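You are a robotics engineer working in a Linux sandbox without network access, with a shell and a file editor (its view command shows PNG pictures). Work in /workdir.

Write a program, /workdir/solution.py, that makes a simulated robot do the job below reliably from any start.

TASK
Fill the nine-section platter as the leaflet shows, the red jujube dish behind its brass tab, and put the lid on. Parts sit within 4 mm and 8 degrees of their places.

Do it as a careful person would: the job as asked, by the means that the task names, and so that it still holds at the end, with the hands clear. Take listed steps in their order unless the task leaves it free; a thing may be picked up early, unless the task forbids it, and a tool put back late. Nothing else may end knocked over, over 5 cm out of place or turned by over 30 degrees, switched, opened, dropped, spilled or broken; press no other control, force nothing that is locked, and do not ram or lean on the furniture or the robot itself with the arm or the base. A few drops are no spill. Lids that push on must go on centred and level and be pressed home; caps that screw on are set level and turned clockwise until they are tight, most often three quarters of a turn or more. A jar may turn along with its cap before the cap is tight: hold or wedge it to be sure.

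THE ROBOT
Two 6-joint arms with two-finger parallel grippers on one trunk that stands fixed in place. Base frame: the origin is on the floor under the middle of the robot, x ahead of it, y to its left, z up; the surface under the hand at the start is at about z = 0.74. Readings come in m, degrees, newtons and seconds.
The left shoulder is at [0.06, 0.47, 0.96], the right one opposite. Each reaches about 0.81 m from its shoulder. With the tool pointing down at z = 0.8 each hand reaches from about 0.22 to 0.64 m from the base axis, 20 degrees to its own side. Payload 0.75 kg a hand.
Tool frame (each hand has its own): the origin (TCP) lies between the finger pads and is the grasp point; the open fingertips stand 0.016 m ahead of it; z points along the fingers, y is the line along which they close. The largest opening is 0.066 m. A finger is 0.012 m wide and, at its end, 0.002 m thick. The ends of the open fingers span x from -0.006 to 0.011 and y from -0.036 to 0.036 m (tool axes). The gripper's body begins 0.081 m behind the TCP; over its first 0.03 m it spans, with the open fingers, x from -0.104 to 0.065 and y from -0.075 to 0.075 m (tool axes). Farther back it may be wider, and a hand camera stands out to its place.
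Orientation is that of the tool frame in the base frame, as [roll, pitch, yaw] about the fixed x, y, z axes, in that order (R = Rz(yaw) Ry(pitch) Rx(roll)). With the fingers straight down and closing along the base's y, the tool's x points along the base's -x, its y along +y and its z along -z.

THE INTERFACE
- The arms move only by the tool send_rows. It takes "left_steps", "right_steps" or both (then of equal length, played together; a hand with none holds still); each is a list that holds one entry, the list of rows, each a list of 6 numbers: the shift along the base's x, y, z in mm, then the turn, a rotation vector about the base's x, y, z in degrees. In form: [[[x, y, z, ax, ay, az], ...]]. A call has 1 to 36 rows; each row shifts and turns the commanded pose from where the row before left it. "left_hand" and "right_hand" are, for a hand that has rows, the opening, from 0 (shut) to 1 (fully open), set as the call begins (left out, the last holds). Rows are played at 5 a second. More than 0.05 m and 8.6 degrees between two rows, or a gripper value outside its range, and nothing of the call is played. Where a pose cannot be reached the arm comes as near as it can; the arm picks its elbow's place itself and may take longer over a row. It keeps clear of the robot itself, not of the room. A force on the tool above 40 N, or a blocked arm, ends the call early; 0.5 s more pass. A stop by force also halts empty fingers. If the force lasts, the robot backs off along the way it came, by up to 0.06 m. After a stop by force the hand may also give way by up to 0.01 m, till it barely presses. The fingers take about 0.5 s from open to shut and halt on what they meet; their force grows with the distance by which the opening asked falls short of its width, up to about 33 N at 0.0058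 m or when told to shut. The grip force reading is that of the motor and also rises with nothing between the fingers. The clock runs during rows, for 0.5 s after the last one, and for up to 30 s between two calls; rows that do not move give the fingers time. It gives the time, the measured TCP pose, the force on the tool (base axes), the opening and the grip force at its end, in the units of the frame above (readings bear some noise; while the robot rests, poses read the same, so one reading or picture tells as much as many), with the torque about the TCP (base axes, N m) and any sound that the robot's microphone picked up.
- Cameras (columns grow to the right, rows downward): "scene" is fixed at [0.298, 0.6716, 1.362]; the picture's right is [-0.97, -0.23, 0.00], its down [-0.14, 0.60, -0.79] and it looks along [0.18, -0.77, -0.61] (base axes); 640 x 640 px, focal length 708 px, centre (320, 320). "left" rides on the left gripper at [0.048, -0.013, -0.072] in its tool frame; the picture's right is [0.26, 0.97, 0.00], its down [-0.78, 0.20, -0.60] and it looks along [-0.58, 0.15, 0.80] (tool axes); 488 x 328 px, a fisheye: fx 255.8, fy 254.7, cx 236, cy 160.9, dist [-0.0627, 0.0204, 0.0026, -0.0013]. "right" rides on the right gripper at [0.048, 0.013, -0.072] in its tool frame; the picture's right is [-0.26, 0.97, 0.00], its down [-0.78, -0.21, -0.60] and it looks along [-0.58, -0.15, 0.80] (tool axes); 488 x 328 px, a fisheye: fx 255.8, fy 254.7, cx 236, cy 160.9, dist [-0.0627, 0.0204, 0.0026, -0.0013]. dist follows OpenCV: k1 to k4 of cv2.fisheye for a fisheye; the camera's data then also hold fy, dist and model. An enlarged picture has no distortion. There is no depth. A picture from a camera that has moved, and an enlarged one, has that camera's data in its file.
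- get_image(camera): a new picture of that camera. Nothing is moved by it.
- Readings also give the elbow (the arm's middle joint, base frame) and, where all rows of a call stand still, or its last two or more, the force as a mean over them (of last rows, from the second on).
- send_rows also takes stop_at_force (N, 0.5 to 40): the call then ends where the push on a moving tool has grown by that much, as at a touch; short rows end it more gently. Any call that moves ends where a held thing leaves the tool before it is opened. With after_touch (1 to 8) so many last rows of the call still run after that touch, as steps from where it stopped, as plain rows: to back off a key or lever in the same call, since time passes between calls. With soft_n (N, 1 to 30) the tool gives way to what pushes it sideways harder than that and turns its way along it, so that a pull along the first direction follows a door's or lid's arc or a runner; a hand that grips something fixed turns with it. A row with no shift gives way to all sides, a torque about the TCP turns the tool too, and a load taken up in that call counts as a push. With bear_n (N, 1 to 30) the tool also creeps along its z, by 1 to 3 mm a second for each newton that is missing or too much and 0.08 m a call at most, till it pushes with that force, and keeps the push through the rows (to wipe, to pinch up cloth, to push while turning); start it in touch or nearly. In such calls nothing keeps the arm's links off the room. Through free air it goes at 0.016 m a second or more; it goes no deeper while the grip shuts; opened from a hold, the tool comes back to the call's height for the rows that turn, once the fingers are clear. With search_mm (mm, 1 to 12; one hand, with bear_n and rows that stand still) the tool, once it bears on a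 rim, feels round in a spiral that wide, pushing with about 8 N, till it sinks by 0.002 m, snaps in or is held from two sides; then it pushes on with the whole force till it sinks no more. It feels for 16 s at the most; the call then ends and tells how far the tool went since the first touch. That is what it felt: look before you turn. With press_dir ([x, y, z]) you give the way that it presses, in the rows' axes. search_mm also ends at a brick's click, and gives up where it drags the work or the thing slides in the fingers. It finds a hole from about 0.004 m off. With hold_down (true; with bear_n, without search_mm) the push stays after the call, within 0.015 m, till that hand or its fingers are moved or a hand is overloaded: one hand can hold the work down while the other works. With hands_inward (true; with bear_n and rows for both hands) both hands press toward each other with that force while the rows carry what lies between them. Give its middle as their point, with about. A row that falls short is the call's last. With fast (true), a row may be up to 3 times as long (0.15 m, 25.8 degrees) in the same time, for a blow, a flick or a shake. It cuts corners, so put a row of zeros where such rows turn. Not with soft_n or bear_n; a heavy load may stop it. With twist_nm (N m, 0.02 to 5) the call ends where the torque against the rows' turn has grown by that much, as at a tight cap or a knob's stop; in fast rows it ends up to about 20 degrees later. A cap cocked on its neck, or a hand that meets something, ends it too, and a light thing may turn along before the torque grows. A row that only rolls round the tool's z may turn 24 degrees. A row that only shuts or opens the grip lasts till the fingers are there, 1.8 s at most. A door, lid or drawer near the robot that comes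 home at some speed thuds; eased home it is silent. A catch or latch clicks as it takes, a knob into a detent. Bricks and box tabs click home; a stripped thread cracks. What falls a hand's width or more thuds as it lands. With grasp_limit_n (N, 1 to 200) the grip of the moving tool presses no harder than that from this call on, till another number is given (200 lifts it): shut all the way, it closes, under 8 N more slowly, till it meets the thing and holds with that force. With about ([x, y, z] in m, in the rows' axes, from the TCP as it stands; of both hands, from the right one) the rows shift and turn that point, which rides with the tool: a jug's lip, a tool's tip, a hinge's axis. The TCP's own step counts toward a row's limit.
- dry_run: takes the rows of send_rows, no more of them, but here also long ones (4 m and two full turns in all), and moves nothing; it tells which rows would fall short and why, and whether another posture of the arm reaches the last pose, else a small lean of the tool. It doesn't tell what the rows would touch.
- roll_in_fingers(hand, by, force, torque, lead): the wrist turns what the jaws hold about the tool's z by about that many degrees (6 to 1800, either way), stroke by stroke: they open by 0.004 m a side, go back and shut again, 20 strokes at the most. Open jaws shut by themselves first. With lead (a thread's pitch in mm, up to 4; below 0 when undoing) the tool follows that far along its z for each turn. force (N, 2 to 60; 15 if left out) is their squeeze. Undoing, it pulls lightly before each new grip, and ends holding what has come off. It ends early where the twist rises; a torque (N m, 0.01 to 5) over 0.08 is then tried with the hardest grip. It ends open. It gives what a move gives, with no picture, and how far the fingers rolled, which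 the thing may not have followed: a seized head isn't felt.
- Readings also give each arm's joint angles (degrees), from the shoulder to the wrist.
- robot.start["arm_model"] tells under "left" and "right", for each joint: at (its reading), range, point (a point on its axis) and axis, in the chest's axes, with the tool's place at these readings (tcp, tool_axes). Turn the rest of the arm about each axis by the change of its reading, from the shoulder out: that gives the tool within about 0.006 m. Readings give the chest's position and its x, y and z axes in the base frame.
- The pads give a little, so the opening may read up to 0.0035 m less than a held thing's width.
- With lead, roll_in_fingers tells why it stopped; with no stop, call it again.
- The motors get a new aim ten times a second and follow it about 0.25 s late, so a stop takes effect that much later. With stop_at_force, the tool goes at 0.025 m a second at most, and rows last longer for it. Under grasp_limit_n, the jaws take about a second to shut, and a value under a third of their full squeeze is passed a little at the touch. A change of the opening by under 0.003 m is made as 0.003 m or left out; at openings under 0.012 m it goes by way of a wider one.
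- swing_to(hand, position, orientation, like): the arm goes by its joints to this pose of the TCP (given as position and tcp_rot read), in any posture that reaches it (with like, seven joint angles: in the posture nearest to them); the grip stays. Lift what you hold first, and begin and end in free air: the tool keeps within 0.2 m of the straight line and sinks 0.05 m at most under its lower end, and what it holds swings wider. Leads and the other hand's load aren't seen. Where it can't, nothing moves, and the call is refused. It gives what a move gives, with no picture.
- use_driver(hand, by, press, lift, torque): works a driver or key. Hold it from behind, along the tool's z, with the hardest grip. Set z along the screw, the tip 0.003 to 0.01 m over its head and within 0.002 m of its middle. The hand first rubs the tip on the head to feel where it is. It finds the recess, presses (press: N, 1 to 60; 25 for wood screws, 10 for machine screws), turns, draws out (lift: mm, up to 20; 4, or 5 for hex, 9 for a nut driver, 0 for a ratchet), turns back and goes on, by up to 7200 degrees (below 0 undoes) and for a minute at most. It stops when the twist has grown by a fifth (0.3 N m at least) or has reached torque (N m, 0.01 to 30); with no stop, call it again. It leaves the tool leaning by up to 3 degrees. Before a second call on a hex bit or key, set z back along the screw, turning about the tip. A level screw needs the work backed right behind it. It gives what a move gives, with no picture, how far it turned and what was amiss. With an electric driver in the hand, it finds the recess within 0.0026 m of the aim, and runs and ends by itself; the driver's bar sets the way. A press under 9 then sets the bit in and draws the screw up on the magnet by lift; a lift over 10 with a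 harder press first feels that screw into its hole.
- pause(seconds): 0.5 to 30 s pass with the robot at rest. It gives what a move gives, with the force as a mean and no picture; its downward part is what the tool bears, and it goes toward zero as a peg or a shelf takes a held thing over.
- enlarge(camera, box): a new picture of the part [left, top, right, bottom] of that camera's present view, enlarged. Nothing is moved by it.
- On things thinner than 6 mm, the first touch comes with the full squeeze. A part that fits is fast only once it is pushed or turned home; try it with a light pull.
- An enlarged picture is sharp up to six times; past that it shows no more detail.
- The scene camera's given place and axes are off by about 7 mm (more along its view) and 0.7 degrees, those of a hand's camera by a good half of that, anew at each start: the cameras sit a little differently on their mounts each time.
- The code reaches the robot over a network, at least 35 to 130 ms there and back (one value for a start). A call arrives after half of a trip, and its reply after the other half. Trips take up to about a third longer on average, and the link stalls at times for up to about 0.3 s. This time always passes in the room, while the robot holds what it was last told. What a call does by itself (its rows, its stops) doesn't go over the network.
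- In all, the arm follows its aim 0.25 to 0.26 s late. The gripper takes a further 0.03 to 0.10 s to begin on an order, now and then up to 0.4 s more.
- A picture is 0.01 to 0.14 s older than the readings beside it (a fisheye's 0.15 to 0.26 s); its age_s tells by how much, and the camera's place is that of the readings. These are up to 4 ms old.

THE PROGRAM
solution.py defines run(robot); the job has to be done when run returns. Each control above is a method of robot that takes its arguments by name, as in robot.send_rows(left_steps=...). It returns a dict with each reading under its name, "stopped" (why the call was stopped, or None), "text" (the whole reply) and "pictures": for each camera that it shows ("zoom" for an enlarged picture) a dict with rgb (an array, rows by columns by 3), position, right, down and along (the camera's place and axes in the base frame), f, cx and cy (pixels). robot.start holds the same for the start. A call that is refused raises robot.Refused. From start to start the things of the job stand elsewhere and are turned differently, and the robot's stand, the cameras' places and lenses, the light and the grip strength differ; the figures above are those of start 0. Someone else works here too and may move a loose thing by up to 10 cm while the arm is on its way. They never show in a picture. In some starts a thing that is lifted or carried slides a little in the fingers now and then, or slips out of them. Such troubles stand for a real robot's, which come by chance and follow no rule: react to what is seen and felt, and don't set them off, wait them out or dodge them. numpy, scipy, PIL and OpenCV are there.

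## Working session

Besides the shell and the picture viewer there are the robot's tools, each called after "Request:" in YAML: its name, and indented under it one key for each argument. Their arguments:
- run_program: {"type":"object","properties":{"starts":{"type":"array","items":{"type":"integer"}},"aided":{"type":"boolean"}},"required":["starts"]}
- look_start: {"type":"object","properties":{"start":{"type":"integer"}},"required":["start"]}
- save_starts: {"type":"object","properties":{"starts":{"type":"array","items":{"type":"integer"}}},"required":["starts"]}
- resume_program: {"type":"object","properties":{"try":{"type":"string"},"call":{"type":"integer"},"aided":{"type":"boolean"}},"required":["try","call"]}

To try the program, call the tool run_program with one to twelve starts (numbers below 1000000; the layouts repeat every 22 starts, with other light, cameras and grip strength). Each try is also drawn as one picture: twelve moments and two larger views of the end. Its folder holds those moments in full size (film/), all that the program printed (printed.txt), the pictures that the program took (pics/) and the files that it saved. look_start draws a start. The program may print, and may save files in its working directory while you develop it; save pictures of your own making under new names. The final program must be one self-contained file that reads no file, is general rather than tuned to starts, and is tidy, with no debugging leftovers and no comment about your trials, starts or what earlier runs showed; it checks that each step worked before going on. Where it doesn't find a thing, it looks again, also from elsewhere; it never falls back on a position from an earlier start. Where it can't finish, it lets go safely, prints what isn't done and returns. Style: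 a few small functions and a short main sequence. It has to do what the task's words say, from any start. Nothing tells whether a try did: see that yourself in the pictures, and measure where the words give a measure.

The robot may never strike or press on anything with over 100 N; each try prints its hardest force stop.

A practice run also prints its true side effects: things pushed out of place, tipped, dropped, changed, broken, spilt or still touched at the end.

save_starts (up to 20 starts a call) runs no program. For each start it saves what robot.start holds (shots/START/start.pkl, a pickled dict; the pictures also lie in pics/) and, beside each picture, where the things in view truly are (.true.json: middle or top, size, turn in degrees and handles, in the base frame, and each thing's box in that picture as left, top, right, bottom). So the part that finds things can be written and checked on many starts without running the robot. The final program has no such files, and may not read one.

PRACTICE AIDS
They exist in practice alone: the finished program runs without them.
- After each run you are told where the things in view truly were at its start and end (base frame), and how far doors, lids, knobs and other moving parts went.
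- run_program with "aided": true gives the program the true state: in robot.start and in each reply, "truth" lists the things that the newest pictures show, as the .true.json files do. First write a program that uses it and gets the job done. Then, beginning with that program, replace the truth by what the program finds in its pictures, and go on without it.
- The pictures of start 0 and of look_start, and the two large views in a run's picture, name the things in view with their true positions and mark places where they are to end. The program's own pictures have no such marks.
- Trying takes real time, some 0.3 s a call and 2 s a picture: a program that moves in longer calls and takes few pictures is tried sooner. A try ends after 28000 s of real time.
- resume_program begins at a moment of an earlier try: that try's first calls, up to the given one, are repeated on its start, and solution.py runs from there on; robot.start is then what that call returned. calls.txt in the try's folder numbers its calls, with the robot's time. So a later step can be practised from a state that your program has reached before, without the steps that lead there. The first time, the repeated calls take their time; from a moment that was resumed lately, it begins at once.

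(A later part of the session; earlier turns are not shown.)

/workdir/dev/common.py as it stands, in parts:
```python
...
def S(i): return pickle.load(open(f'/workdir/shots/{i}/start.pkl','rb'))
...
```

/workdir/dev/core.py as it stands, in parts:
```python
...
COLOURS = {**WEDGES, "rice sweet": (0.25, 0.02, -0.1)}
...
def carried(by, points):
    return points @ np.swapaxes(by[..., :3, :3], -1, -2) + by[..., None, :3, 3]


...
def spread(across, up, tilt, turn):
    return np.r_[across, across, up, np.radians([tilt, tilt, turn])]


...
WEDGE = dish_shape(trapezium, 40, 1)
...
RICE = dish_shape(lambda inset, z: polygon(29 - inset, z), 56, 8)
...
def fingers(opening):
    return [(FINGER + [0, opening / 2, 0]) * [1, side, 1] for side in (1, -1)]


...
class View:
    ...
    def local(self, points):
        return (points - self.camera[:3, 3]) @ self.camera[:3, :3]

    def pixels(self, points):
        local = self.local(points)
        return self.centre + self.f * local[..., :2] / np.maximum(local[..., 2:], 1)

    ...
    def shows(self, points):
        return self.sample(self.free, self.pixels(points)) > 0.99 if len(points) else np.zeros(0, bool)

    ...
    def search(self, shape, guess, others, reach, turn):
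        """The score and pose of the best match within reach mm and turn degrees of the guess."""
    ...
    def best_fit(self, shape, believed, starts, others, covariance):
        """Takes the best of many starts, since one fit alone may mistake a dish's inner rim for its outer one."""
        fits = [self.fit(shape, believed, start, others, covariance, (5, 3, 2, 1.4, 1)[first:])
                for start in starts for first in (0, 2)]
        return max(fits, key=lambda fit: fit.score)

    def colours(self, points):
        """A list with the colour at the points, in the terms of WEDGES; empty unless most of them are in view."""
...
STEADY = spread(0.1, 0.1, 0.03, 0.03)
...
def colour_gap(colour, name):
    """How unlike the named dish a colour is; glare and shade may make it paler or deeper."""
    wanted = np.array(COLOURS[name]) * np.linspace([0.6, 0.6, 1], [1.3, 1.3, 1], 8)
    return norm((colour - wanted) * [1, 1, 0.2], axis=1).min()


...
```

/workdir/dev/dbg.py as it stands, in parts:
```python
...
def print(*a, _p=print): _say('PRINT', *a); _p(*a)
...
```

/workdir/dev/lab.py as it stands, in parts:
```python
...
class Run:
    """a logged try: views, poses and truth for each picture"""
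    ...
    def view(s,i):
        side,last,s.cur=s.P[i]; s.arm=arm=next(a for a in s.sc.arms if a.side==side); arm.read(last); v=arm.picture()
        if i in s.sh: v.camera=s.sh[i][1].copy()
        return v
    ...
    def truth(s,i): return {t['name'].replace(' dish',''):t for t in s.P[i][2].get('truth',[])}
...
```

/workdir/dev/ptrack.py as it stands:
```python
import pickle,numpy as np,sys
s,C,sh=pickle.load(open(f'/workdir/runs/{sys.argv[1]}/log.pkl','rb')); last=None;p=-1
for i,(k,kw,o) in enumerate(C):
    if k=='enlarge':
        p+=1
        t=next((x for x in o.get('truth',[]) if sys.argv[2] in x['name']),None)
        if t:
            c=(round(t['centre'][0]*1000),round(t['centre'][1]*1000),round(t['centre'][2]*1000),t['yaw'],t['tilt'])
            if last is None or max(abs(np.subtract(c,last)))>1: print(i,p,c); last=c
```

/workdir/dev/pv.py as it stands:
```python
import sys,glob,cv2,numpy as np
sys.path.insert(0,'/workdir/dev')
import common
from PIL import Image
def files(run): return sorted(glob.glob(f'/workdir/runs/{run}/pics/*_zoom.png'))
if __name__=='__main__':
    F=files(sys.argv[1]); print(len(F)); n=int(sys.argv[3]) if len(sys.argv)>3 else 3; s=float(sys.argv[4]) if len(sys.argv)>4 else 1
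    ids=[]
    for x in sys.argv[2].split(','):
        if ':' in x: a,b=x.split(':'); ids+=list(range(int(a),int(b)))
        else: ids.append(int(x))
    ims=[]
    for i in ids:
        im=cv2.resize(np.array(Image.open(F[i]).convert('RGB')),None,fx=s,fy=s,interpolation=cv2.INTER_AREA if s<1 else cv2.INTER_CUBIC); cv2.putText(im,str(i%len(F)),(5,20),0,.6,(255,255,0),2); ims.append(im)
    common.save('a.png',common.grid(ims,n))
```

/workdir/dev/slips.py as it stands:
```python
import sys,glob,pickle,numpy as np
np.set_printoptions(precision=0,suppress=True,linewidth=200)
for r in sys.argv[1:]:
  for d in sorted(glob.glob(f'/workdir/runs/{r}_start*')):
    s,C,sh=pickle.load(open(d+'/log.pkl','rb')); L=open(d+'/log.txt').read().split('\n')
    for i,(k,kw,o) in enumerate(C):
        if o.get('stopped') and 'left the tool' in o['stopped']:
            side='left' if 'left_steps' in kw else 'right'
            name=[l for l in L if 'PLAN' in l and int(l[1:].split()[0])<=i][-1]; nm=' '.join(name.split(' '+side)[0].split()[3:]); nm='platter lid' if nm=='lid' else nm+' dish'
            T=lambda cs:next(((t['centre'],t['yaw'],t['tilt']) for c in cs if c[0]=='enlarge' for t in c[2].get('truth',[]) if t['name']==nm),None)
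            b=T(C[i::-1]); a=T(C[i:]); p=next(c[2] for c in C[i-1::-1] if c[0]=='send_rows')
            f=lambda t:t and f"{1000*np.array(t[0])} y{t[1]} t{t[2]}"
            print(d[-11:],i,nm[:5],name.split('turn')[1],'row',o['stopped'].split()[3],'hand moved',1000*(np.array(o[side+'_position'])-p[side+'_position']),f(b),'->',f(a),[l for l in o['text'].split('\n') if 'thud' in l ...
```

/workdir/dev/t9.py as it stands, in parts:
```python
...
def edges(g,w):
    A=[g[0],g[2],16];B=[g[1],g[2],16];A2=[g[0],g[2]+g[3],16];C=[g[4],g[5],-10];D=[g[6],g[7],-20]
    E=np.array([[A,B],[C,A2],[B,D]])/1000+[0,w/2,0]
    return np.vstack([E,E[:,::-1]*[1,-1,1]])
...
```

Request:
run_program:
  starts: [150,151,152,153,154,155,156,157,158,159,160,161]
  aided: true

```text
start 150: the program ran to its end; ended at 860 s after 384 calls; force stops 0; side effects: none; picture: runs/028_start150/film.png
truly, at the start (base frame, m): eight-sided platter middle [0.52, -0.05, 0.757], turned -91.0 degrees; jujube dish middle [0.524, 0.149, 0.767], turned -89.0 degrees; pine nut dish middle [0.513, -0.238, 0.767], turned -97.0 degrees; pumpkin seed dish middle [0.434, 0.262, 0.767], turned -90.0 degrees; persimmon dish middle [0.419, -0.233, 0.767], turned -90.0 degrees; black bean dish middle [0.621, 0.256, 0.767], turned -96.0 degrees; ginkgo dish middle [0.43, 0.152, 0.767], turned -90.0 degrees; sweet potato dish middle [0.607, -0.243, 0.767], turned -90.0 degrees; chestnut dish middle [0.528, 0.259, 0.767], turned -96.0 degrees; rice sweet dish middle [0.618, 0.146, 0.775], turned -90.0 degrees; platter lid middle [0.52, -0.425, 0.779], turned -90.0 degrees; slim dish tray middle [0.513, -0.238, 0.745], turned -93.0 degrees; wide dish tray middle [0.526, 0.204, 0.745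], turned -92.0 degrees
truly, at the end (base frame, m): eight-sided platter middle [0.524, -0.044, 0.757], turned -88.0 degrees; jujube dish middle [0.468, -0.046, 0.769], turned -88.0 degrees; pine nut dish middle [0.487, -0.09, 0.769], turned -43.0 degrees; pumpkin seed dish middle [0.532, -0.108, 0.769], turned 2.0 degrees; persimmon dish middle [0.577, -0.087, 0.769], turned 46.0 degrees; black bean dish middle [0.594, -0.043, 0.769], turned 92.0 degrees; ginkgo dish middle [0.574, 0.002, 0.769], turned 137.0 degrees; chestnut dish middle [0.485, -0.001, 0.769], turned -133.0 degrees; rice sweet dish middle [0.531, -0.044, 0.777], turned -88.0 degrees; platter lid middle [0.533, -0.045, 0.801], turned 92.0 degrees; slim dish tray middle [0.514, -0.238, 0.745], turned -93.0 degrees; wide dish tray middle [0.526, 0.204, 0.745], turned -92.0 degrees
Trying again: the jujube is not where it should be.
Trying again: the right arm stopped: stopped in row 7 (right hand): the held thing left the tool; the commanded pose is now the measured one.
calls 384 pics 118 cpu 168

start 151: the program ran to its end; ended at 833 s after 359 calls; force stops 0; side effects: none; picture: runs/028_start151/film.png
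truly, at the start (base frame, m): eight-sided platter middle [0.56, 0.01, 0.757], turned -90.0 degrees; jujube dish middle [0.59, 0.203, 0.767], turned -84.0 degrees; pine nut dish middle [0.563, -0.171, 0.767], turned -93.0 degrees; pumpkin seed dish middle [0.491, 0.309, 0.767], turned -85.0 degrees; persimmon dish middle [0.469, -0.174, 0.767], turned -86.0 degrees; black bean dish middle [0.679, 0.318, 0.767], turned -91.0 degrees; ginkgo dish middle [0.496, 0.199, 0.767], turned -85.0 degrees; sweet potato dish middle [0.657, -0.169, 0.767], turned -86.0 degrees; chestnut dish middle [0.585, 0.313, 0.767], turned -91.0 degrees; rice sweet dish middle [0.684, 0.208, 0.775], turned -85.0 degrees; platter lid middle [0.568, -0.378, 0.779], turned -78.0 degrees; slim dish tray middle [0.563, -0.171, 0.745], turned -89.0 degrees
truly, at the end (base frame, m): eight-sided platter middle [0.566, 0.009, 0.757], turned -92.0 degrees; jujube dish middle [0.51, 0.009, 0.769], turned -92.0 degrees; pumpkin seed dish middle [0.572, -0.055, 0.769], turned -2.0 degrees; ginkgo dish middle [0.619, 0.053, 0.769], turned 133.0 degrees; chestnut dish middle [0.529, 0.054, 0.769], turned -137.0 degrees; rice sweet dish middle [0.573, 0.009, 0.777], turned 178.0 degrees; platter lid middle [0.575, 0.008, 0.801], turned 88.0 degrees; wide dish tray middle [0.588, 0.258, 0.745], turned -87.0 degrees; slim dish tray middle [0.563, -0.171, 0.745], turned -89.0 degrees
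Trying again: the left arm stopped: stopped in row 7 (left hand): the held thing left the tool; the commanded pose is now the measured one.
Trying again: the rice sweet is not where it should be.
calls 359 pics 114 cpu 172

start 152: the program ran to its end; ended at 777 s after 335 calls; force stops 0; side effects: none; picture: runs/028_start152/film.png
truly, at the start (base frame, m): eight-sided platter middle [0.51, -0.09, 0.757], turned -90.0 degrees; jujube dish middle [0.533, 0.108, 0.767], turned -84.0 degrees; pine nut dish middle [0.537, -0.275, 0.767], turned -97.0 degrees; pumpkin seed dish middle [0.433, 0.213, 0.767], turned -85.0 degrees; persimmon dish middle [0.443, -0.271, 0.767], turned -90.0 degrees; black bean dish middle [0.621, 0.223, 0.767], turned -91.0 degrees; ginkgo dish middle [0.439, 0.103, 0.767], turned -85.0 degrees; sweet potato dish middle [0.631, -0.279, 0.767], turned -90.0 degrees; chestnut dish middle [0.527, 0.218, 0.767], turned -91.0 degrees; rice sweet dish middle [0.627, 0.113, 0.775], turned -85.0 degrees; platter lid middle [0.519, -0.47, 0.779], turned -97.0 degrees; slim dish tray middle [0.537, -0.275, 0.745], turned -93.0 degrees; wide dish tray middle [0.53, 0.163, 0.745], turned -87.0 degrees
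truly, at the end (base frame, m): eight-sided platter middle [0.514, -0.091, 0.757], turned -90.0 degrees; jujube dish middle [0.458, -0.091, 0.769], turned -90.0 degrees; pumpkin seed dish middle [0.521, -0.154, 0.769], turned 0.0 degrees; persimmon dish middle [0.566, -0.136, 0.769], turned 45.0 degrees; black bean dish middle [0.584, -0.092, 0.769], turned 90.0 degrees; ginkgo dish middle [0.565, -0.046, 0.769], turned 135.0 degrees; chestnut dish middle [0.477, -0.047, 0.769], turned -135.0 degrees; rice sweet dish middle [0.521, -0.091, 0.777], turned -90.0 degrees; platter lid middle [0.523, -0.091, 0.801], turned 90.0 degrees; slim dish tray middle [0.537, -0.275, 0.745], turned -92.0 degrees; wide dish tray middle [0.53, 0.163, 0.745], turned -87.0 degrees
calls 335 pics 109 cpu 163

start 153: the program ran to its end; ended at 796 s after 329 calls; force stops 0; side effects: none; picture: runs/028_start153/film.png
truly, at the start (base frame, m): eight-sided platter middle [0.522, -0.084, 0.757], turned -89.0 degrees; jujube dish middle [0.525, 0.11, 0.767], turned -87.0 degrees; pine nut dish middle [0.525, -0.269, 0.767], turned -93.0 degrees; pumpkin seed dish middle [0.431, 0.22, 0.767], turned -88.0 degrees; persimmon dish middle [0.431, -0.271, 0.767], turned -86.0 degrees; black bean dish middle [0.619, 0.22, 0.767], turned -94.0 degrees; ginkgo dish middle [0.431, 0.11, 0.767], turned -88.0 degrees; sweet potato dish middle [0.619, -0.267, 0.767], turned -86.0 degrees; chestnut dish middle [0.525, 0.22, 0.767], turned -94.0 degrees; rice sweet dish middle [0.619, 0.11, 0.775], turned -88.0 degrees; platter lid middle [0.524, -0.465, 0.779], turned -94.0 degrees; slim dish tray middle [0.525, -0.269, 0.745], turned -89.0 degrees; wide dish tray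 middle [0.525, 0.165, 0.745], turned -90.0 degrees
truly, at the end (base frame, m): eight-sided platter middle [0.529, -0.086, 0.757], turned -91.0 degrees; jujube dish middle [0.473, -0.086, 0.769], turned -91.0 degrees; pine nut dish middle [0.49, -0.13, 0.769], turned -46.0 degrees; pumpkin seed dish middle [0.535, -0.149, 0.769], turned -1.0 degrees; persimmon dish middle [0.58, -0.131, 0.769], turned 44.0 degrees; black bean dish middle [0.599, -0.087, 0.769], turned 89.0 degrees; ginkgo dish middle [0.581, -0.042, 0.769], turned 134.0 degrees; chestnut dish middle [0.491, -0.041, 0.769], turned -136.0 degrees; rice sweet dish middle [0.536, -0.086, 0.777], turned -136.0 degrees; platter lid middle [0.538, -0.086, 0.801], turned 89.0 degrees; slim dish tray middle [0.525, -0.269, 0.745], turned -89.0 degrees; wide dish tray middle [0.525, 0.165, 0.745], turned -90.0 degrees
Trying again: the ginkgo is not where it should be.
calls 329 pics 110 cpu 160

start 154: the program ran to its end; ended at 745 s after 338 calls; force stops 0; side effects: none; picture: runs/028_start154/film.png
truly, at the start (base frame, m): eight-sided platter middle [0.534, -0.045, 0.757], turned -87.0 degrees; jujube dish middle [0.525, 0.16, 0.767], turned -87.0 degrees; pine nut dish middle [0.539, -0.239, 0.767], turned -96.0 degrees; pumpkin seed dish middle [0.431, 0.27, 0.767], turned -88.0 degrees; persimmon dish middle [0.445, -0.235, 0.767], turned -89.0 degrees; black bean dish middle [0.619, 0.27, 0.767], turned -94.0 degrees; ginkgo dish middle [0.437, 0.14, 0.767], turned 100.0 degrees; sweet potato dish middle [0.633, -0.243, 0.767], turned -89.0 degrees; chestnut dish middle [0.525, 0.27, 0.767], turned -94.0 degrees; rice sweet dish middle [0.608, 0.149, 0.775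], turned 152.0 degrees; platter lid middle [0.52, -0.425, 0.779], turned -90.0 degrees; slim dish tray middle [0.539, -0.239, 0.745], turned -92.0 degrees
truly, at the end (base frame, m): eight-sided platter middle [0.543, -0.047, 0.757], turned -86.0 degrees; jujube dish middle [0.487, -0.052, 0.769], turned -86.0 degrees; pumpkin seed dish middle [0.554, -0.11, 0.769], turned 4.0 degrees; ginkgo dish middle [0.592, 0.001, 0.769], turned 139.0 degrees; chestnut dish middle [0.503, -0.005, 0.769], turned -131.0 degrees; platter lid middle [0.552, -0.047, 0.801], turned 94.0 degrees; wide dish tray middle [0.525, 0.215, 0.745], turned -90.0 degrees; slim dish tray middle [0.539, -0.239, 0.745], turned -92.0 degrees
calls 338 pics 107 cpu 156

start 155: the program ran to its end; ended at 862 s after 366 calls; force stops 0; side effects: none; picture: runs/028_start155/film.png
truly, at the start (base frame, m): eight-sided platter middle [0.533, -0.035, 0.757], turned -95.0 degrees; jujube dish middle [0.525, 0.16, 0.767], turned -87.0 degrees; pine nut dish middle [0.525, -0.23, 0.767], turned -94.0 degrees; pumpkin seed dish middle [0.431, 0.27, 0.767], turned -88.0 degrees; persimmon dish middle [0.431, -0.23, 0.767], turned -87.0 degrees; black bean dish middle [0.619, 0.27, 0.767], turned -94.0 degrees; ginkgo dish middle [0.431, 0.16, 0.767], turned -88.0 degrees; sweet potato dish middle [0.619, -0.23, 0.767], turned -87.0 degrees; chestnut dish middle [0.525, 0.27, 0.767], turned -94.0 degrees; rice sweet dish middle [0.619, 0.16, 0.775], turned -88.0 degrees; platter lid middle [0.528, -0.412, 0.779], turned -87.0 degrees; slim dish tray middle [0.525, -0.23, 0.745], turned -90.0 degrees
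truly, at the end (base frame, m): eight-sided platter middle [0.538, -0.033, 0.757], turned -93.0 degrees; jujube dish middle [0.482, -0.031, 0.769], turned -93.0 degrees; pumpkin seed dish middle [0.541, -0.097, 0.769], turned -3.0 degrees; ginkgo dish middle [0.592, 0.009, 0.769], turned 132.0 degrees; chestnut dish middle [0.502, 0.014, 0.769], turned -138.0 degrees; platter lid middle [0.547, -0.034, 0.801], turned 87.0 degrees; wide dish tray middle [0.525, 0.215, 0.745], turned -90.0 degrees; slim dish tray middle [0.525, -0.23, 0.745], turned -90.0 degrees
Trying again: the black bean is nowhere to be seen.
calls 366 pics 117 cpu 177

start 156: the program ran to its end; ended at 841 s after 348 calls; force stops 0; side effects: none; picture: runs/028_start156/film.png
truly, at the start (base frame, m): eight-sided platter middle [0.523, -0.089, 0.757], turned -90.0 degrees; jujube dish middle [0.516, 0.105, 0.767], turned -89.0 degrees; pine nut dish middle [0.51, -0.273, 0.767], turned -93.0 degrees; pumpkin seed dish middle [0.426, 0.219, 0.767], turned -90.0 degrees; persimmon dish middle [0.416, -0.274, 0.767], turned -86.0 degrees; black bean dish middle [0.614, 0.212, 0.767], turned -96.0 degrees; ginkgo dish middle [0.422, 0.109, 0.767], turned -90.0 degrees; sweet potato dish middle [0.604, -0.271, 0.767], turned -86.0 degrees; chestnut dish middle [0.52, 0.215, 0.767], turned -96.0 degrees; rice sweet dish middle [0.61, 0.102, 0.775], turned -90.0 degrees; platter lid middle [0.516, -0.467, 0.779], turned -92.0 degrees; slim dish tray middle [0.51, -0.273, 0.745], turned -89.0 degrees; wide dish tray middle [0.518, 0.16, 0.745], turned -92.0 degrees
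truly, at the end (base frame, m): eight-sided platter middle [0.528, -0.085, 0.757], turned -88.0 degrees; jujube dish middle [0.473, -0.088, 0.769], turned -88.0 degrees; pine nut dish middle [0.492, -0.13, 0.769], turned -43.0 degrees; pumpkin seed dish middle [0.538, -0.149, 0.769], turned 2.0 degrees; persimmon dish middle [0.582, -0.129, 0.769], turned 47.0 degrees; black bean dish middle [0.598, -0.084, 0.769], turned 92.0 degrees; ginkgo dish middle [0.579, -0.04, 0.769], turned 137.0 degrees; chestnut dish middle [0.49, -0.043, 0.769], turned -133.0 degrees; rice sweet dish middle [0.535, -0.086, 0.777], turned -133.0 degrees; platter lid middle [0.537, -0.086, 0.801], turned 92.0 degrees; slim dish tray middle [0.51, -0.273, 0.745], turned -89.0 degrees; wide dish tray middle [0.518, 0.16, 0.745], turned -92.0 degrees
Trying again: the pumpkin seed is not where it should be.
calls 348 pics 108 cpu 171

start 157: the program ran to its end; ended at 791 s after 340 calls; force stops 0; side effects: none; picture: runs/028_start157/film.png
truly, at the start (base frame, m): eight-sided platter middle [0.531, -0.037, 0.757], turned -86.0 degrees; jujube dish middle [0.525, 0.16, 0.767], turned -87.0 degrees; pine nut dish middle [0.535, -0.242, 0.767], turned -92.0 degrees; pumpkin seed dish middle [0.431, 0.27, 0.767], turned -88.0 degrees; persimmon dish middle [0.441, -0.246, 0.767], turned -85.0 degrees; black bean dish middle [0.636, 0.278, 0.767], turned -50.0 degrees; ginkgo dish middle [0.431, 0.16, 0.767], turned -88.0 degrees; sweet potato dish middle [0.613, -0.222, 0.767], turned 82.0 degrees; chestnut dish middle [0.525, 0.27, 0.767], turned -94.0 degrees; rice sweet dish middle [0.619, 0.16, 0.775], turned -88.0 degrees; platter lid middle [0.52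, -0.425, 0.779], turned -90.0 degrees; slim dish tray middle [0.535, -0.242, 0.745], turned -88.0 degrees; wide dish tray middle [0.525, 0.215, 0.745], turned -90.0 degrees
truly, at the end (base frame, m): eight-sided platter middle [0.537, -0.036, 0.757], turned -85.0 degrees; jujube dish middle [0.482, -0.04, 0.769], turned -85.0 degrees; pine nut dish middle [0.505, -0.084, 0.769], turned -40.0 degrees; pumpkin seed dish middle [0.551, -0.098, 0.769], turned 5.0 degrees; persimmon dish middle [0.593, -0.075, 0.769], turned 50.0 degrees; black bean dish middle [0.607, -0.029, 0.769], turned 95.0 degrees; ginkgo dish middle [0.585, 0.014, 0.769], turned 140.0 degrees; chestnut dish middle [0.496, 0.005, 0.769], turned -130.0 degrees; rice sweet dish middle [0.545, -0.035, 0.777], turned -130.0 degrees; platter lid middle [0.547, -0.035, 0.801], turned 95.0 degrees; slim dish tray middle [0.535, -0.241, 0.745], turned -88.0 degrees; wide dish tray middle [0.525, 0.215, 0.745], turned -90.0 degrees
calls 340 pics 108 cpu 163

start 158: the program ran to its end; ended at 804 s after 335 calls; force stops 0; side effects: none; picture: runs/028_start158/film.png
truly, at the start (base frame, m): eight-sided platter middle [0.533, -0.051, 0.757], turned -90.0 degrees; jujube dish middle [0.529, 0.161, 0.767], turned -82.0 degrees; pine nut dish middle [0.525, -0.23, 0.767], turned -94.0 degrees; pumpkin seed dish middle [0.426, 0.263, 0.767], turned -83.0 degrees; persimmon dish middle [0.431, -0.23, 0.767], turned -87.0 degrees; black bean dish middle [0.613, 0.279, 0.767], turned -89.0 degrees; ginkgo dish middle [0.435, 0.153, 0.767], turned -83.0 degrees; sweet potato dish middle [0.628, -0.256, 0.767], turned -116.0 degrees; chestnut dish middle [0.52, 0.271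, 0.767], turned -89.0 degrees; rice sweet dish middle [0.623, 0.169, 0.775], turned -83.0 degrees; platter lid middle [0.52, -0.425, 0.779], turned -90.0 degrees; slim dish tray middle [0.525, -0.23, 0.745], turned -90.0 degrees; wide dish tray middle [0.524, 0.216, 0.745], turned -85.0 degrees
truly, at the end (base frame, m): eight-sided platter middle [0.54, -0.052, 0.757], turned -91.0 degrees; jujube dish middle [0.484, -0.052, 0.769], turned -91.0 degrees; pumpkin seed dish middle [0.545, -0.116, 0.769], turned -1.0 degrees; persimmon dish middle [0.591, -0.098, 0.769], turned 44.0 degrees; black bean dish middle [0.611, -0.054, 0.769], turned 89.0 degrees; ginkgo dish middle [0.592, -0.008, 0.769], turned 134.0 degrees; chestnut dish middle [0.503, -0.008, 0.769], turned -136.0 degrees; rice sweet dish middle [0.547, -0.053, 0.777], turned -91.0 degrees; platter lid middle [0.549, -0.053, 0.801], turned 89.0 degrees; wide dish tray middle [0.524, 0.216, 0.745], turned -85.0 degrees; slim dish tray middle [0.525, -0.23, 0.745], turned -90.0 degrees
Trying again: the left arm stopped: stopped in row 7 (left hand): the held thing left the tool; the commanded pose is now the measured one.
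calls 335 pics 108 cpu 169

start 159: the program ran to its end; ended at 828 s after 366 calls; force stops 0; side effects: none; picture: runs/028_start159/film.png
truly, at the start (base frame, m): eight-sided platter middle [0.526, -0.036, 0.757], turned -89.0 degrees; jujube dish middle [0.527, 0.164, 0.767], turned -83.0 degrees; pine nut dish middle [0.528, -0.226, 0.767], turned -97.0 degrees; pumpkin seed dish middle [0.426, 0.268, 0.767], turned -84.0 degrees; persimmon dish middle [0.434, -0.221, 0.767], turned -90.0 degrees; black bean dish middle [0.614, 0.28, 0.767], turned -90.0 degrees; ginkgo dish middle [0.434, 0.158, 0.767], turned -84.0 degrees; sweet potato dish middle [0.637, -0.249, 0.767], turned -94.0 degrees; chestnut dish middle [0.52, 0.274, 0.767], turned -90.0 degrees; rice sweet dish middle [0.621, 0.171, 0.775], turned -84.0 degrees; platter lid middle [0.537, -0.42, 0.779], turned -85.0 degrees; slim dish tray middle [0.528, -0.226, 0.745], turned -93.0 degrees; wide dish tray middle [0.524, 0.219, 0.745], turned -86.0 degrees
truly, at the end (base frame, m): eight-sided platter middle [0.529, -0.038, 0.757], turned -89.0 degrees; jujube dish middle [0.474, -0.039, 0.769], turned -88.0 degrees; pumpkin seed dish middle [0.538, -0.101, 0.769], turned 1.0 degrees; persimmon dish middle [0.582, -0.081, 0.769], turned 46.0 degrees; black bean dish middle [0.6, -0.036, 0.769], turned 92.0 degrees; ginkgo dish middle [0.58, 0.008, 0.769], turned 136.0 degrees; sweet potato dish middle [0.535, 0.027, 0.769], turned -179.0 degrees; chestnut dish middle [0.49, 0.006, 0.769], turned -134.0 degrees; rice sweet dish middle [0.537, -0.037, 0.777], turned -134.0 degrees; platter lid middle [0.539, -0.038, 0.801], turned 91.0 degrees; wide dish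 tray middle [0.524, 0.219, 0.745], turned -86.0 degrees; slim dish tray middle [0.528, -0.226, 0.745], turned -93.0 degrees
Trying again: the left arm stopped: stopped in row 15 (left hand): the held thing left the tool; the commanded pose is now the measured one.
Trying again: the rice sweet is not where it should be.
calls 366 pics 116 cpu 172

start 160: the program ran to its end; ended at 926 s after 384 calls; force stops 0; side effects: none; picture: runs/028_start160/film.png
truly, at the start (base frame, m): eight-sided platter middle [0.563, -0.099, 0.757], turned -89.0 degrees; jujube dish middle [0.565, 0.107, 0.767], turned -91.0 degrees; pine nut dish middle [0.575, -0.28, 0.767], turned -94.0 degrees; pumpkin seed dish middle [0.481, 0.22, 0.767], turned -88.0 degrees; persimmon dish middle [0.481, -0.28, 0.767], turned -87.0 degrees; black bean dish middle [0.669, 0.22, 0.767], turned -94.0 degrees; ginkgo dish middle [0.479, 0.097, 0.767], turned 79.0 degrees; sweet potato dish middle [0.669, -0.28, 0.767], turned -87.0 degrees; chestnut dish middle [0.575, 0.22, 0.767], turned -94.0 degrees; rice sweet dish middle [0.669, 0.11, 0.775], turned -88.0 degrees; platter lid middle [0.567, -0.476, 0.779], turned -84.0 degrees; wide dish tray middle [0.575, 0.165, 0.745], turned -90.0 degrees; slim dish tray middle [0.575, -0.28, 0.745], turned -90.0 degrees
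truly, at the end (base frame, m): eight-sided platter middle [0.57, -0.1, 0.757], turned -86.0 degrees; jujube dish middle [0.516, -0.104, 0.769], turned -86.0 degrees; pumpkin seed dish middle [0.582, -0.163, 0.769], turned 4.0 degrees; persimmon dish middle [0.625, -0.141, 0.769], turned 49.0 degrees; black bean dish middle [0.641, -0.095, 0.769], turned 94.0 degrees; ginkgo dish middle [0.62, -0.052, 0.769], turned 138.0 degrees; sweet potato dish middle [0.574, -0.036, 0.769], turned -176.0 degrees; chestnut dish middle [0.53, -0.058, 0.769], turned -131.0 degrees; rice sweet dish middle [0.578, -0.1, 0.777], turned -131.0 degrees; platter lid middle [0.58, -0.1, 0.801], turned 94.0 degrees; slim dish tray middle [0.575, -0.28, 0.745], turned -90.0 degrees; wide dish tray middle [0.575, 0.165, 0.745], turned -90.0 degrees
Trying again: the pumpkin seed is not where it should be.
calls 384 pics 120 cpu 183

start 161: the program ran to its end; ended at 816 s after 356 calls; force stops 0; side effects: none; picture: runs/028_start161/film.png
truly, at the start (base frame, m): eight-sided platter middle [0.532, -0.046, 0.757], turned -92.0 degrees; jujube dish middle [0.525, 0.16, 0.767], turned -87.0 degrees; pine nut dish middle [0.508, -0.234, 0.767], turned -92.0 degrees; pumpkin seed dish middle [0.431, 0.27, 0.767], turned -88.0 degrees; persimmon dish middle [0.414, -0.236, 0.767], turned -85.0 degrees; black bean dish middle [0.619, 0.27, 0.767], turned -94.0 degrees; ginkgo dish middle [0.431, 0.16, 0.767], turned -88.0 degrees; sweet potato dish middle [0.602, -0.231, 0.767], turned -85.0 degrees; chestnut dish middle [0.525, 0.27, 0.767], turned -94.0 degrees; rice sweet dish middle [0.619, 0.16, 0.775], turned -88.0 degrees; platter lid middle [0.552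, -0.425, 0.779], turned -89.0 degrees; slim dish tray middle [0.508, -0.234, 0.745], turned -88.0 degrees; wide dish tray middle [0.525, 0.215, 0.745], turned -90.0 degrees
truly, at the end (base frame, m): eight-sided platter middle [0.539, -0.045, 0.757], turned -89.0 degrees; jujube dish middle [0.483, -0.046, 0.769], turned -89.0 degrees; pumpkin seed dish middle [0.546, -0.109, 0.769], turned 1.0 degrees; persimmon dish middle [0.591, -0.09, 0.769], turned 46.0 degrees; black bean dish middle [0.609, -0.045, 0.769], turned 91.0 degrees; ginkgo dish middle [0.59, 0.0, 0.769], turned 136.0 degrees; chestnut dish middle [0.501, -0.001, 0.769], turned -134.0 degrees; rice sweet dish middle [0.546, -0.045, 0.777], turned -44.0 degrees; platter lid middle [0.548, -0.046, 0.801], turned 91.0 degrees; slim dish tray middle [0.508, -0.234, 0.745], turned -88.0 degrees; wide dish tray middle [0.525, 0.215, 0.745], turned -90.0 degrees
calls 356 pics 109 cpu 165
```

```bash
cd /workdir/dev; python summ.py 028 0 | cut -c1-120; python slips.py 028; sed -n '1,/SURVEY/p' ../runs/028_start155/log.txt | grep "discover.*:\|PRINT" | cut -c1-150; grep -c "turned otherwise" ../runs/028*/log.txt | grep -v ":0"; for s in 150 152 157; do python ptrack.py 028_start$s slim; done
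```

```text
028_start150 calls 384 reseat 1 F22 truth 10 ok
028_start151 calls 359 reseat 0 F20 truth 10 ok
028_start152 calls 335 reseat 0 F24 truth 10 ok
028_start153 calls 329 reseat 0 F22 truth 10 ok
028_start154 calls 338 reseat 0 F25 truth 10 ok
028_start155 calls 366 reseat 0 F23 truth 10 ok
028_start156 calls 348 reseat 0 F26 truth 10 ok
028_start157 calls 340 reseat 0 F22 truth 10 ok
028_start158 calls 335 reseat 0 F25 truth 10 ok
028_start159 calls 366 reseat 1 F25 truth 10 ok
028_start160 calls 384 reseat 0 F30 truth 10 ok
028_start161 calls 356 reseat 0 F26 truth 10 ok
28_start150 313 platt  -0 lean 0 seat tilt0 row 7 hand moved [ 1. -1. 27.] [ 520. -425.  779.] y-90.0 t0 -> [ 518. -427.  779.] y-90.0 t0 []
28_start151 72 pumpk  -90 lean -17 seat tilt0 row 7 hand moved [-1.  1. 24.] [491. 309. 767.] y-85.0 t0 -> [488. 313. 767.] y-83.0 t0 []
28_start158 196 ginkg  -90 lean 10 seat tilt0 row 7 hand moved [ 1. -0. 26.] [435. 153. 767.] y-83.0 t0 -> [435. 154. 767.] y-84.0 t0 []
28_start159 277 rice   -45 lean 24 seat tilt0 row 15 hand moved [-142. -106.   31.] [620. 172. 797.] y-84.0 t1 -> [357. -34. 783.] y-44.0 t16 []
[7 p2] discover plat:0.98/108 missing 10
[7 p2] discover juju:1.00/18 pine:1.00/19 pump:1.00/22 missing 7
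[10 p3] discover !rice:0.87/5 !rice:0.87/5 !rice:0.87/5 !rice:0.87/5 missing 7
[10 p3] discover pump:1.00/26 blac:0.95/11 missing 5
[12 p4] discover !rice:0.92/12 !rice:0.92/12 missing 5
[15 p5] discover pump:1.00/15 missing 4
[20 p7] discover rice:0.93/6 missing 3
[20 p7] discover pump:0.96/14 missing 2
[25 p9] discover lid:1.00/49 missing 1
[50 p19] PRINT Trying again: the black bean is nowhere to be seen.
[64 p24] discover blac:1.00/8 missing 0
1 0 (513, -238, 745, -93.0, 0)
1 0 (537, -275, 745, -93.0, 0)
1 0 (535, -242, 745, -88.0, 0)
```

```bash
cd /workdir/dev; grep SURVEY ../runs/028_start155/log.txt | cut -c1-420; cat > t54.py <<'E'
import sys
from lab import *
R=Run(sys.argv[1]); name=sys.argv[2]; last=int(sys.argv[3])
T=next(t[1] for t in R.sh[last+2][2] if t[0]==name); S=RICE if name[0]=='r' else WEDGE
for i in range(2,last+1):
    v=R.view(i); sh=v.shows(carried(T,S.edges[:,0])).mean()
    if sh>0.3:
        s,at=v.search(S,T,[],30,10); c=v.colours(carried(at,S.filling))
        f=v.best_fit(S,at,[at],[],np.diag(np.r_[STEADY,spread(30,4,.5,20)]**2))
        print(i,f'shown {sh:.2f} dist {norm(v.local(T[:3,3])):.0f} search {s:.2f} fit {f.share:.2f}/{f.score:.0f}',c and (c[0],round(colour_gap(c[0],name),2)))
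E
python t54.py 028_start155 "black bean" 24;python t54.py 028_start155 chestnut 24
```

```text
[64 p24] SURVEY blac[621.3 274.  746.9] [-0.3 -0.2 -0.   1.5 -1.1 -4.2] [-0.5 -0.1 -0.1  1.8  0.1  0.6]
3 shown 0.38 dist 439 search 0.13 fit 0.45/-0 []
4 shown 0.75 dist 302 search 0.32 fit 0.84/10 []
7 shown 1.00 dist 420 search 0.49 fit 1.00/9 (array([-0.09,  0.11, -1.32], dtype=float32), np.float64(0.16))
10 shown 1.00 dist 326 search 0.45 fit 0.96/12 (array([-0.08,  0.11, -1.65], dtype=float32), np.float64(0.17))
11 shown 1.00 dist 526 search 0.48 fit 0.95/6 (array([-0.11,  0.1 , -1.22], dtype=float32), np.float64(0.17))
12 shown 1.00 dist 542 search 0.49 fit 0.96/7 (array([-0.1 ,  0.1 , -1.28], dtype=float32), np.float64(0.17))
16 shown 1.00 dist 340 search 0.44 fit 0.96/15 (array([-0.1 ,  0.12, -1.34], dtype=float32), np.float64(0.18))
19 shown 1.00 dist 517 search 0.51 fit 1.00/7 (array([-0.11,  0.12, -1.2 ], dtype=float32), np.float64(0.18))
24 shown 1.00 dist 418 search 0.49 fit 1.00/8 (array([-0.09,  0.1 , -1.29], dtype=float32), np.float64(0.16))
3 shown 1.00 dist 396 search 0.41 fit 0.93/11 (array([ 0.31, -0.24, -1.07], dtype=float32), np.float64(0.04))
4 shown 0.88 dist 270 search 0.40 fit 0.90/20 (array([ 0.31, -0.23, -1.23], dtype=float32), np.float64(0.04))
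7 shown 1.00 dist 364 search 0.44 fit 1.00/10 (array([ 0.33, -0.29, -1.27], dtype=float32), np.float64(0.02))
10 shown 0.75 dist 300 search 0.33 fit 0.80/12 (array([ 0.3 , -0.22, -1.05], dtype=float32), np.float64(0.06))
11 shown 1.00 dist 456 search 0.43 fit 1.00/8 (array([ 0.3 , -0.25, -1.1 ], dtype=float32), np.float64(0.03))
12 shown 1.00 dist 478 search 0.40 fit 0.96/7 (array([ 0.31, -0.26, -1.11], dtype=float32), np.float64(0.02))
16 shown 0.50 dist 313 search 0.13 fit 0.92/7 []
17 shown 0.94 dist 370 search 0.47 fit 1.00/14 (array([ 0.3 , -0.23, -0.99], dtype=float32), np.float64(0.06))
19 shown 1.00 dist 449 search 0.46 fit 1.00/9 (array([ 0.29, -0.22, -1.04], dtype=float32), np.float64(0.05))
21 shown 1.00 dist 398 search 0.40 fit 0.95/11 (array([ 0.31, -0.25, -1.08], dtype=float32), np.float64(0.03))
24 shown 1.00 dist 362 search 0.45 fit 1.00/9 (array([ 0.33, -0.29, -1.27], dtype=float32), np.float64(0.02))
```

```bash
cd /workdir/dev; cat > t55.py <<'E'
import sys
from lab import *
from multiprocessing import Pool
def work(run):
    R=Run(run); out=[]
    for i in range(2,len(R.P)):
        if i not in R.sh or R.P[i][1][R.P[i][0]+'_position'][2]<0.89: continue
        v=R.view(i); cam=v.camera; arm=R.arm
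        m=np.zeros((v.size,v.size),np.uint8); v.camera=arm.lens
        for f in fingers(arm.opening):
            P=np.array([f[0],f[2],f[3],f[4]]); cv2.fillConvexPoly(m,cv2.convexHull(v.pixels(f).astype(np.int32)),1)
        v.camera=cam
        px=v.image[m>0]+1; L=np.log(px[:,[0,2]]/px[:,[1]]); fa=np.median(L,0)
        px=v.image[v.free==0]+1; L=np.log(px[:,[0,2]]/px[:,[1]]); dark=px.sum(1)<np.median(px.sum(1)); fb=np.log(px[dark].mean(0)[[0,2]]/px[dark].mean(0)[1])
        px=v.image.reshape(-1,3)+1; fc=np.median(np.log(px[:,[0,2]]/px[:,[1]]),0)
        tr=R.truth(i)
        for n,T,ok in R.sh[i][2]:
            if ok and n not in('platter','lid'):
                t=min((k for k in tr if k in COLOURS),key=lambda k:norm(1000*np.array(tr[k]['centre'][:2])-T[:2,3]),default=None)
                c=v.colours(carried(T,(RICE if n[0]=='r' else WEDGE).filling))
                if c and t: out.append((run,arm.side,t,c[0],fa,fb,fc))
    return out
if __name__=='__main__':
    runs=[d.split('/')[3] for d in sorted(glob.glob('/workdir/runs/0*/log.pkl')) if d.split('/')[3][:3] in '016,022,023,024,026,028']
    with Pool(2) as p: D=sum(p.map(work,runs,1),[])
    pickle.dump(D,open('col.pkl','wb'))
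E
python t55.py; cat > t56.py <<'E'
from lab import *
D=pickle.load(open('col.pkl','rb')); print(len(D),len({d[0] for d in D}))
for k,lab in ((None,'raw'),(4,'finger median'),(5,'dark masked'),(6,'image median')):
    print(lab, '' if k is None else np.mean([d[k] for d in D],0))
    for n in COLOURS:
        X=np.array([d[3]-(0 if k is None else np.r_[d[k],0]) for d in D if d[2]==n]); m=np.median(X,0); ref=np.array(COLOURS[n]) if k is None else m
        g=[norm((x-ref*np.linspace([.6,.6,1],[1.3,1.3,1],8))*[1,1,.2],axis=1).min() for x in X]
        print(f'  {n[:6]:6} {len(X)} med{m} sd{X.std(0)} gap',np.percentile(g,[50,95,100]))
E
python t56.py
```

```text
1029 57
raw 
  jujube 140 med[ 0.99 -0.12 -1.14] sd[0.07 0.05 0.18] gap [0.06 0.13 0.14]
  pine n 181 med[ 0.05 -0.25 -0.07] sd[0.03 0.03 0.1 ] gap [0.05 0.08 0.08]
  pumpki 57 med[-0.27 -0.63 -0.7 ] sd[0.04 0.06 0.09] gap [0.05 0.13 0.14]
  persim 110 med[ 0.56 -0.73 -0.42] sd[0.04 0.06 0.08] gap [0.07 0.09 0.12]
  black  78 med[-0.01  0.03 -1.49] sd[0.04 0.04 0.13] gap [0.08 0.11 0.13]
  ginkgo 137 med[ 0.1  -1.07 -0.34] sd[0.03 0.06 0.09] gap [0.05 0.07 0.11]
  sweet  91 med[ 0.41  0.53 -0.82] sd[0.04 0.04 0.11] gap [0.06 0.1  0.13]
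  chestn 128 med[ 0.4  -0.35 -1.16] sd[0.04 0.06 0.11] gap [0.03 0.06 0.07]
  rice s 107 med[ 0.25  0.07 -0.12] sd[0.03 0.04 0.08] gap [0.05 0.09 0.11]
finger median [-0.02 -0.04]
  jujube 140 med[ 1.   -0.08 -1.14] sd[0.06 0.03 0.18] gap [0.05 0.09 0.09]
  pine n 181 med[ 0.08 -0.22 -0.07] sd[0.02 0.02 0.1 ] gap [0.02 0.04 0.07]
  pumpki 57 med[-0.23 -0.59 -0.7 ] sd[0.02 0.03 0.09] gap [0.03 0.05 0.06]
  persim 110 med[ 0.57 -0.69 -0.42] sd[0.03 0.04 0.08] gap [0.03 0.06 0.08]
  black  78 med[ 0.02  0.07 -1.49] sd[0.01 0.02 0.13] gap [0.02 0.06 0.07]
  ginkgo 137 med[ 0.12 -1.02 -0.34] sd[0.02 0.04 0.09] gap [0.04 0.06 0.07]
  sweet  91 med[ 0.45  0.56 -0.82] sd[0.03 0.04 0.11] gap [0.03 0.07 0.07]
  chestn 128 med[ 0.42 -0.32 -1.16] sd[0.02 0.04 0.11] gap [0.03 0.05 0.06]
  rice s 107 med[ 0.27  0.08 -0.12] sd[0.02 0.02 0.08] gap [0.03 0.04 0.05]
dark masked [-0.   -0.04]
  jujube 140 med[ 0.98 -0.08 -1.14] sd[0.06 0.03 0.18] gap [0.05 0.08 0.09]
  pine n 181 med[ 0.07 -0.22 -0.07] sd[0.03 0.03 0.1 ] gap [0.03 0.04 0.07]
  pumpki 57 med[-0.26 -0.58 -0.7 ] sd[0.02 0.03 0.09] gap [0.03 0.05 0.07]
  persim 110 med[ 0.55 -0.69 -0.42] sd[0.03 0.04 0.08] gap [0.03 0.06 0.08]
  black  78 med[ 0.01  0.06 -1.49] sd[0.01 0.02 0.13] gap [0.02 0.06 0.07]
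  ginkgo 137 med[ 0.1  -1.02 -0.34] sd[0.03 0.04 0.09] gap [0.04 0.07 0.08]
  sweet  91 med[ 0.43  0.57 -0.82] sd[0.04 0.05 0.11] gap [0.04 0.07 0.09]
  chestn 128 med[ 0.41 -0.32 -1.16] sd[0.02 0.04 0.11] gap [0.03 0.05 0.06]
  rice s 107 med[ 0.26  0.08 -0.12] sd[0.03 0.03 0.08] gap [0.04 0.05 0.07]
image median [-0.02 -0.04]
  jujube 140 med[ 1.   -0.08 -1.14] sd[0.06 0.02 0.18] gap [0.04 0.09 0.1 ]
  pine n 181 med[ 0.08 -0.22 -0.07] sd[0.02 0.01 0.1 ] gap [0.02 0.04 0.07]
  pumpki 57 med[-0.22 -0.6  -0.7 ] sd[0.02 0.03 0.09] gap [0.03 0.05 0.07]
  persim 110 med[ 0.58 -0.69 -0.42] sd[0.03 0.04 0.08] gap [0.04 0.06 0.07]
  black  78 med[ 0.03  0.05 -1.49] sd[0.01 0.02 0.13] gap [0.02 0.06 0.07]
  ginkgo 137 med[ 0.13 -1.03 -0.34] sd[0.02 0.04 0.09] gap [0.03 0.06 0.07]
  sweet  91 med[ 0.44  0.57 -0.82] sd[0.03 0.03 0.11] gap [0.03 0.05 0.06]
  chestn 128 med[ 0.42 -0.32 -1.16] sd[0.02 0.04 0.11] gap [0.03 0.05 0.07]
  rice s 107 med[ 0.27  0.08 -0.12] sd[0.02 0.01 0.08] gap [0.02 0.03 0.05]
```

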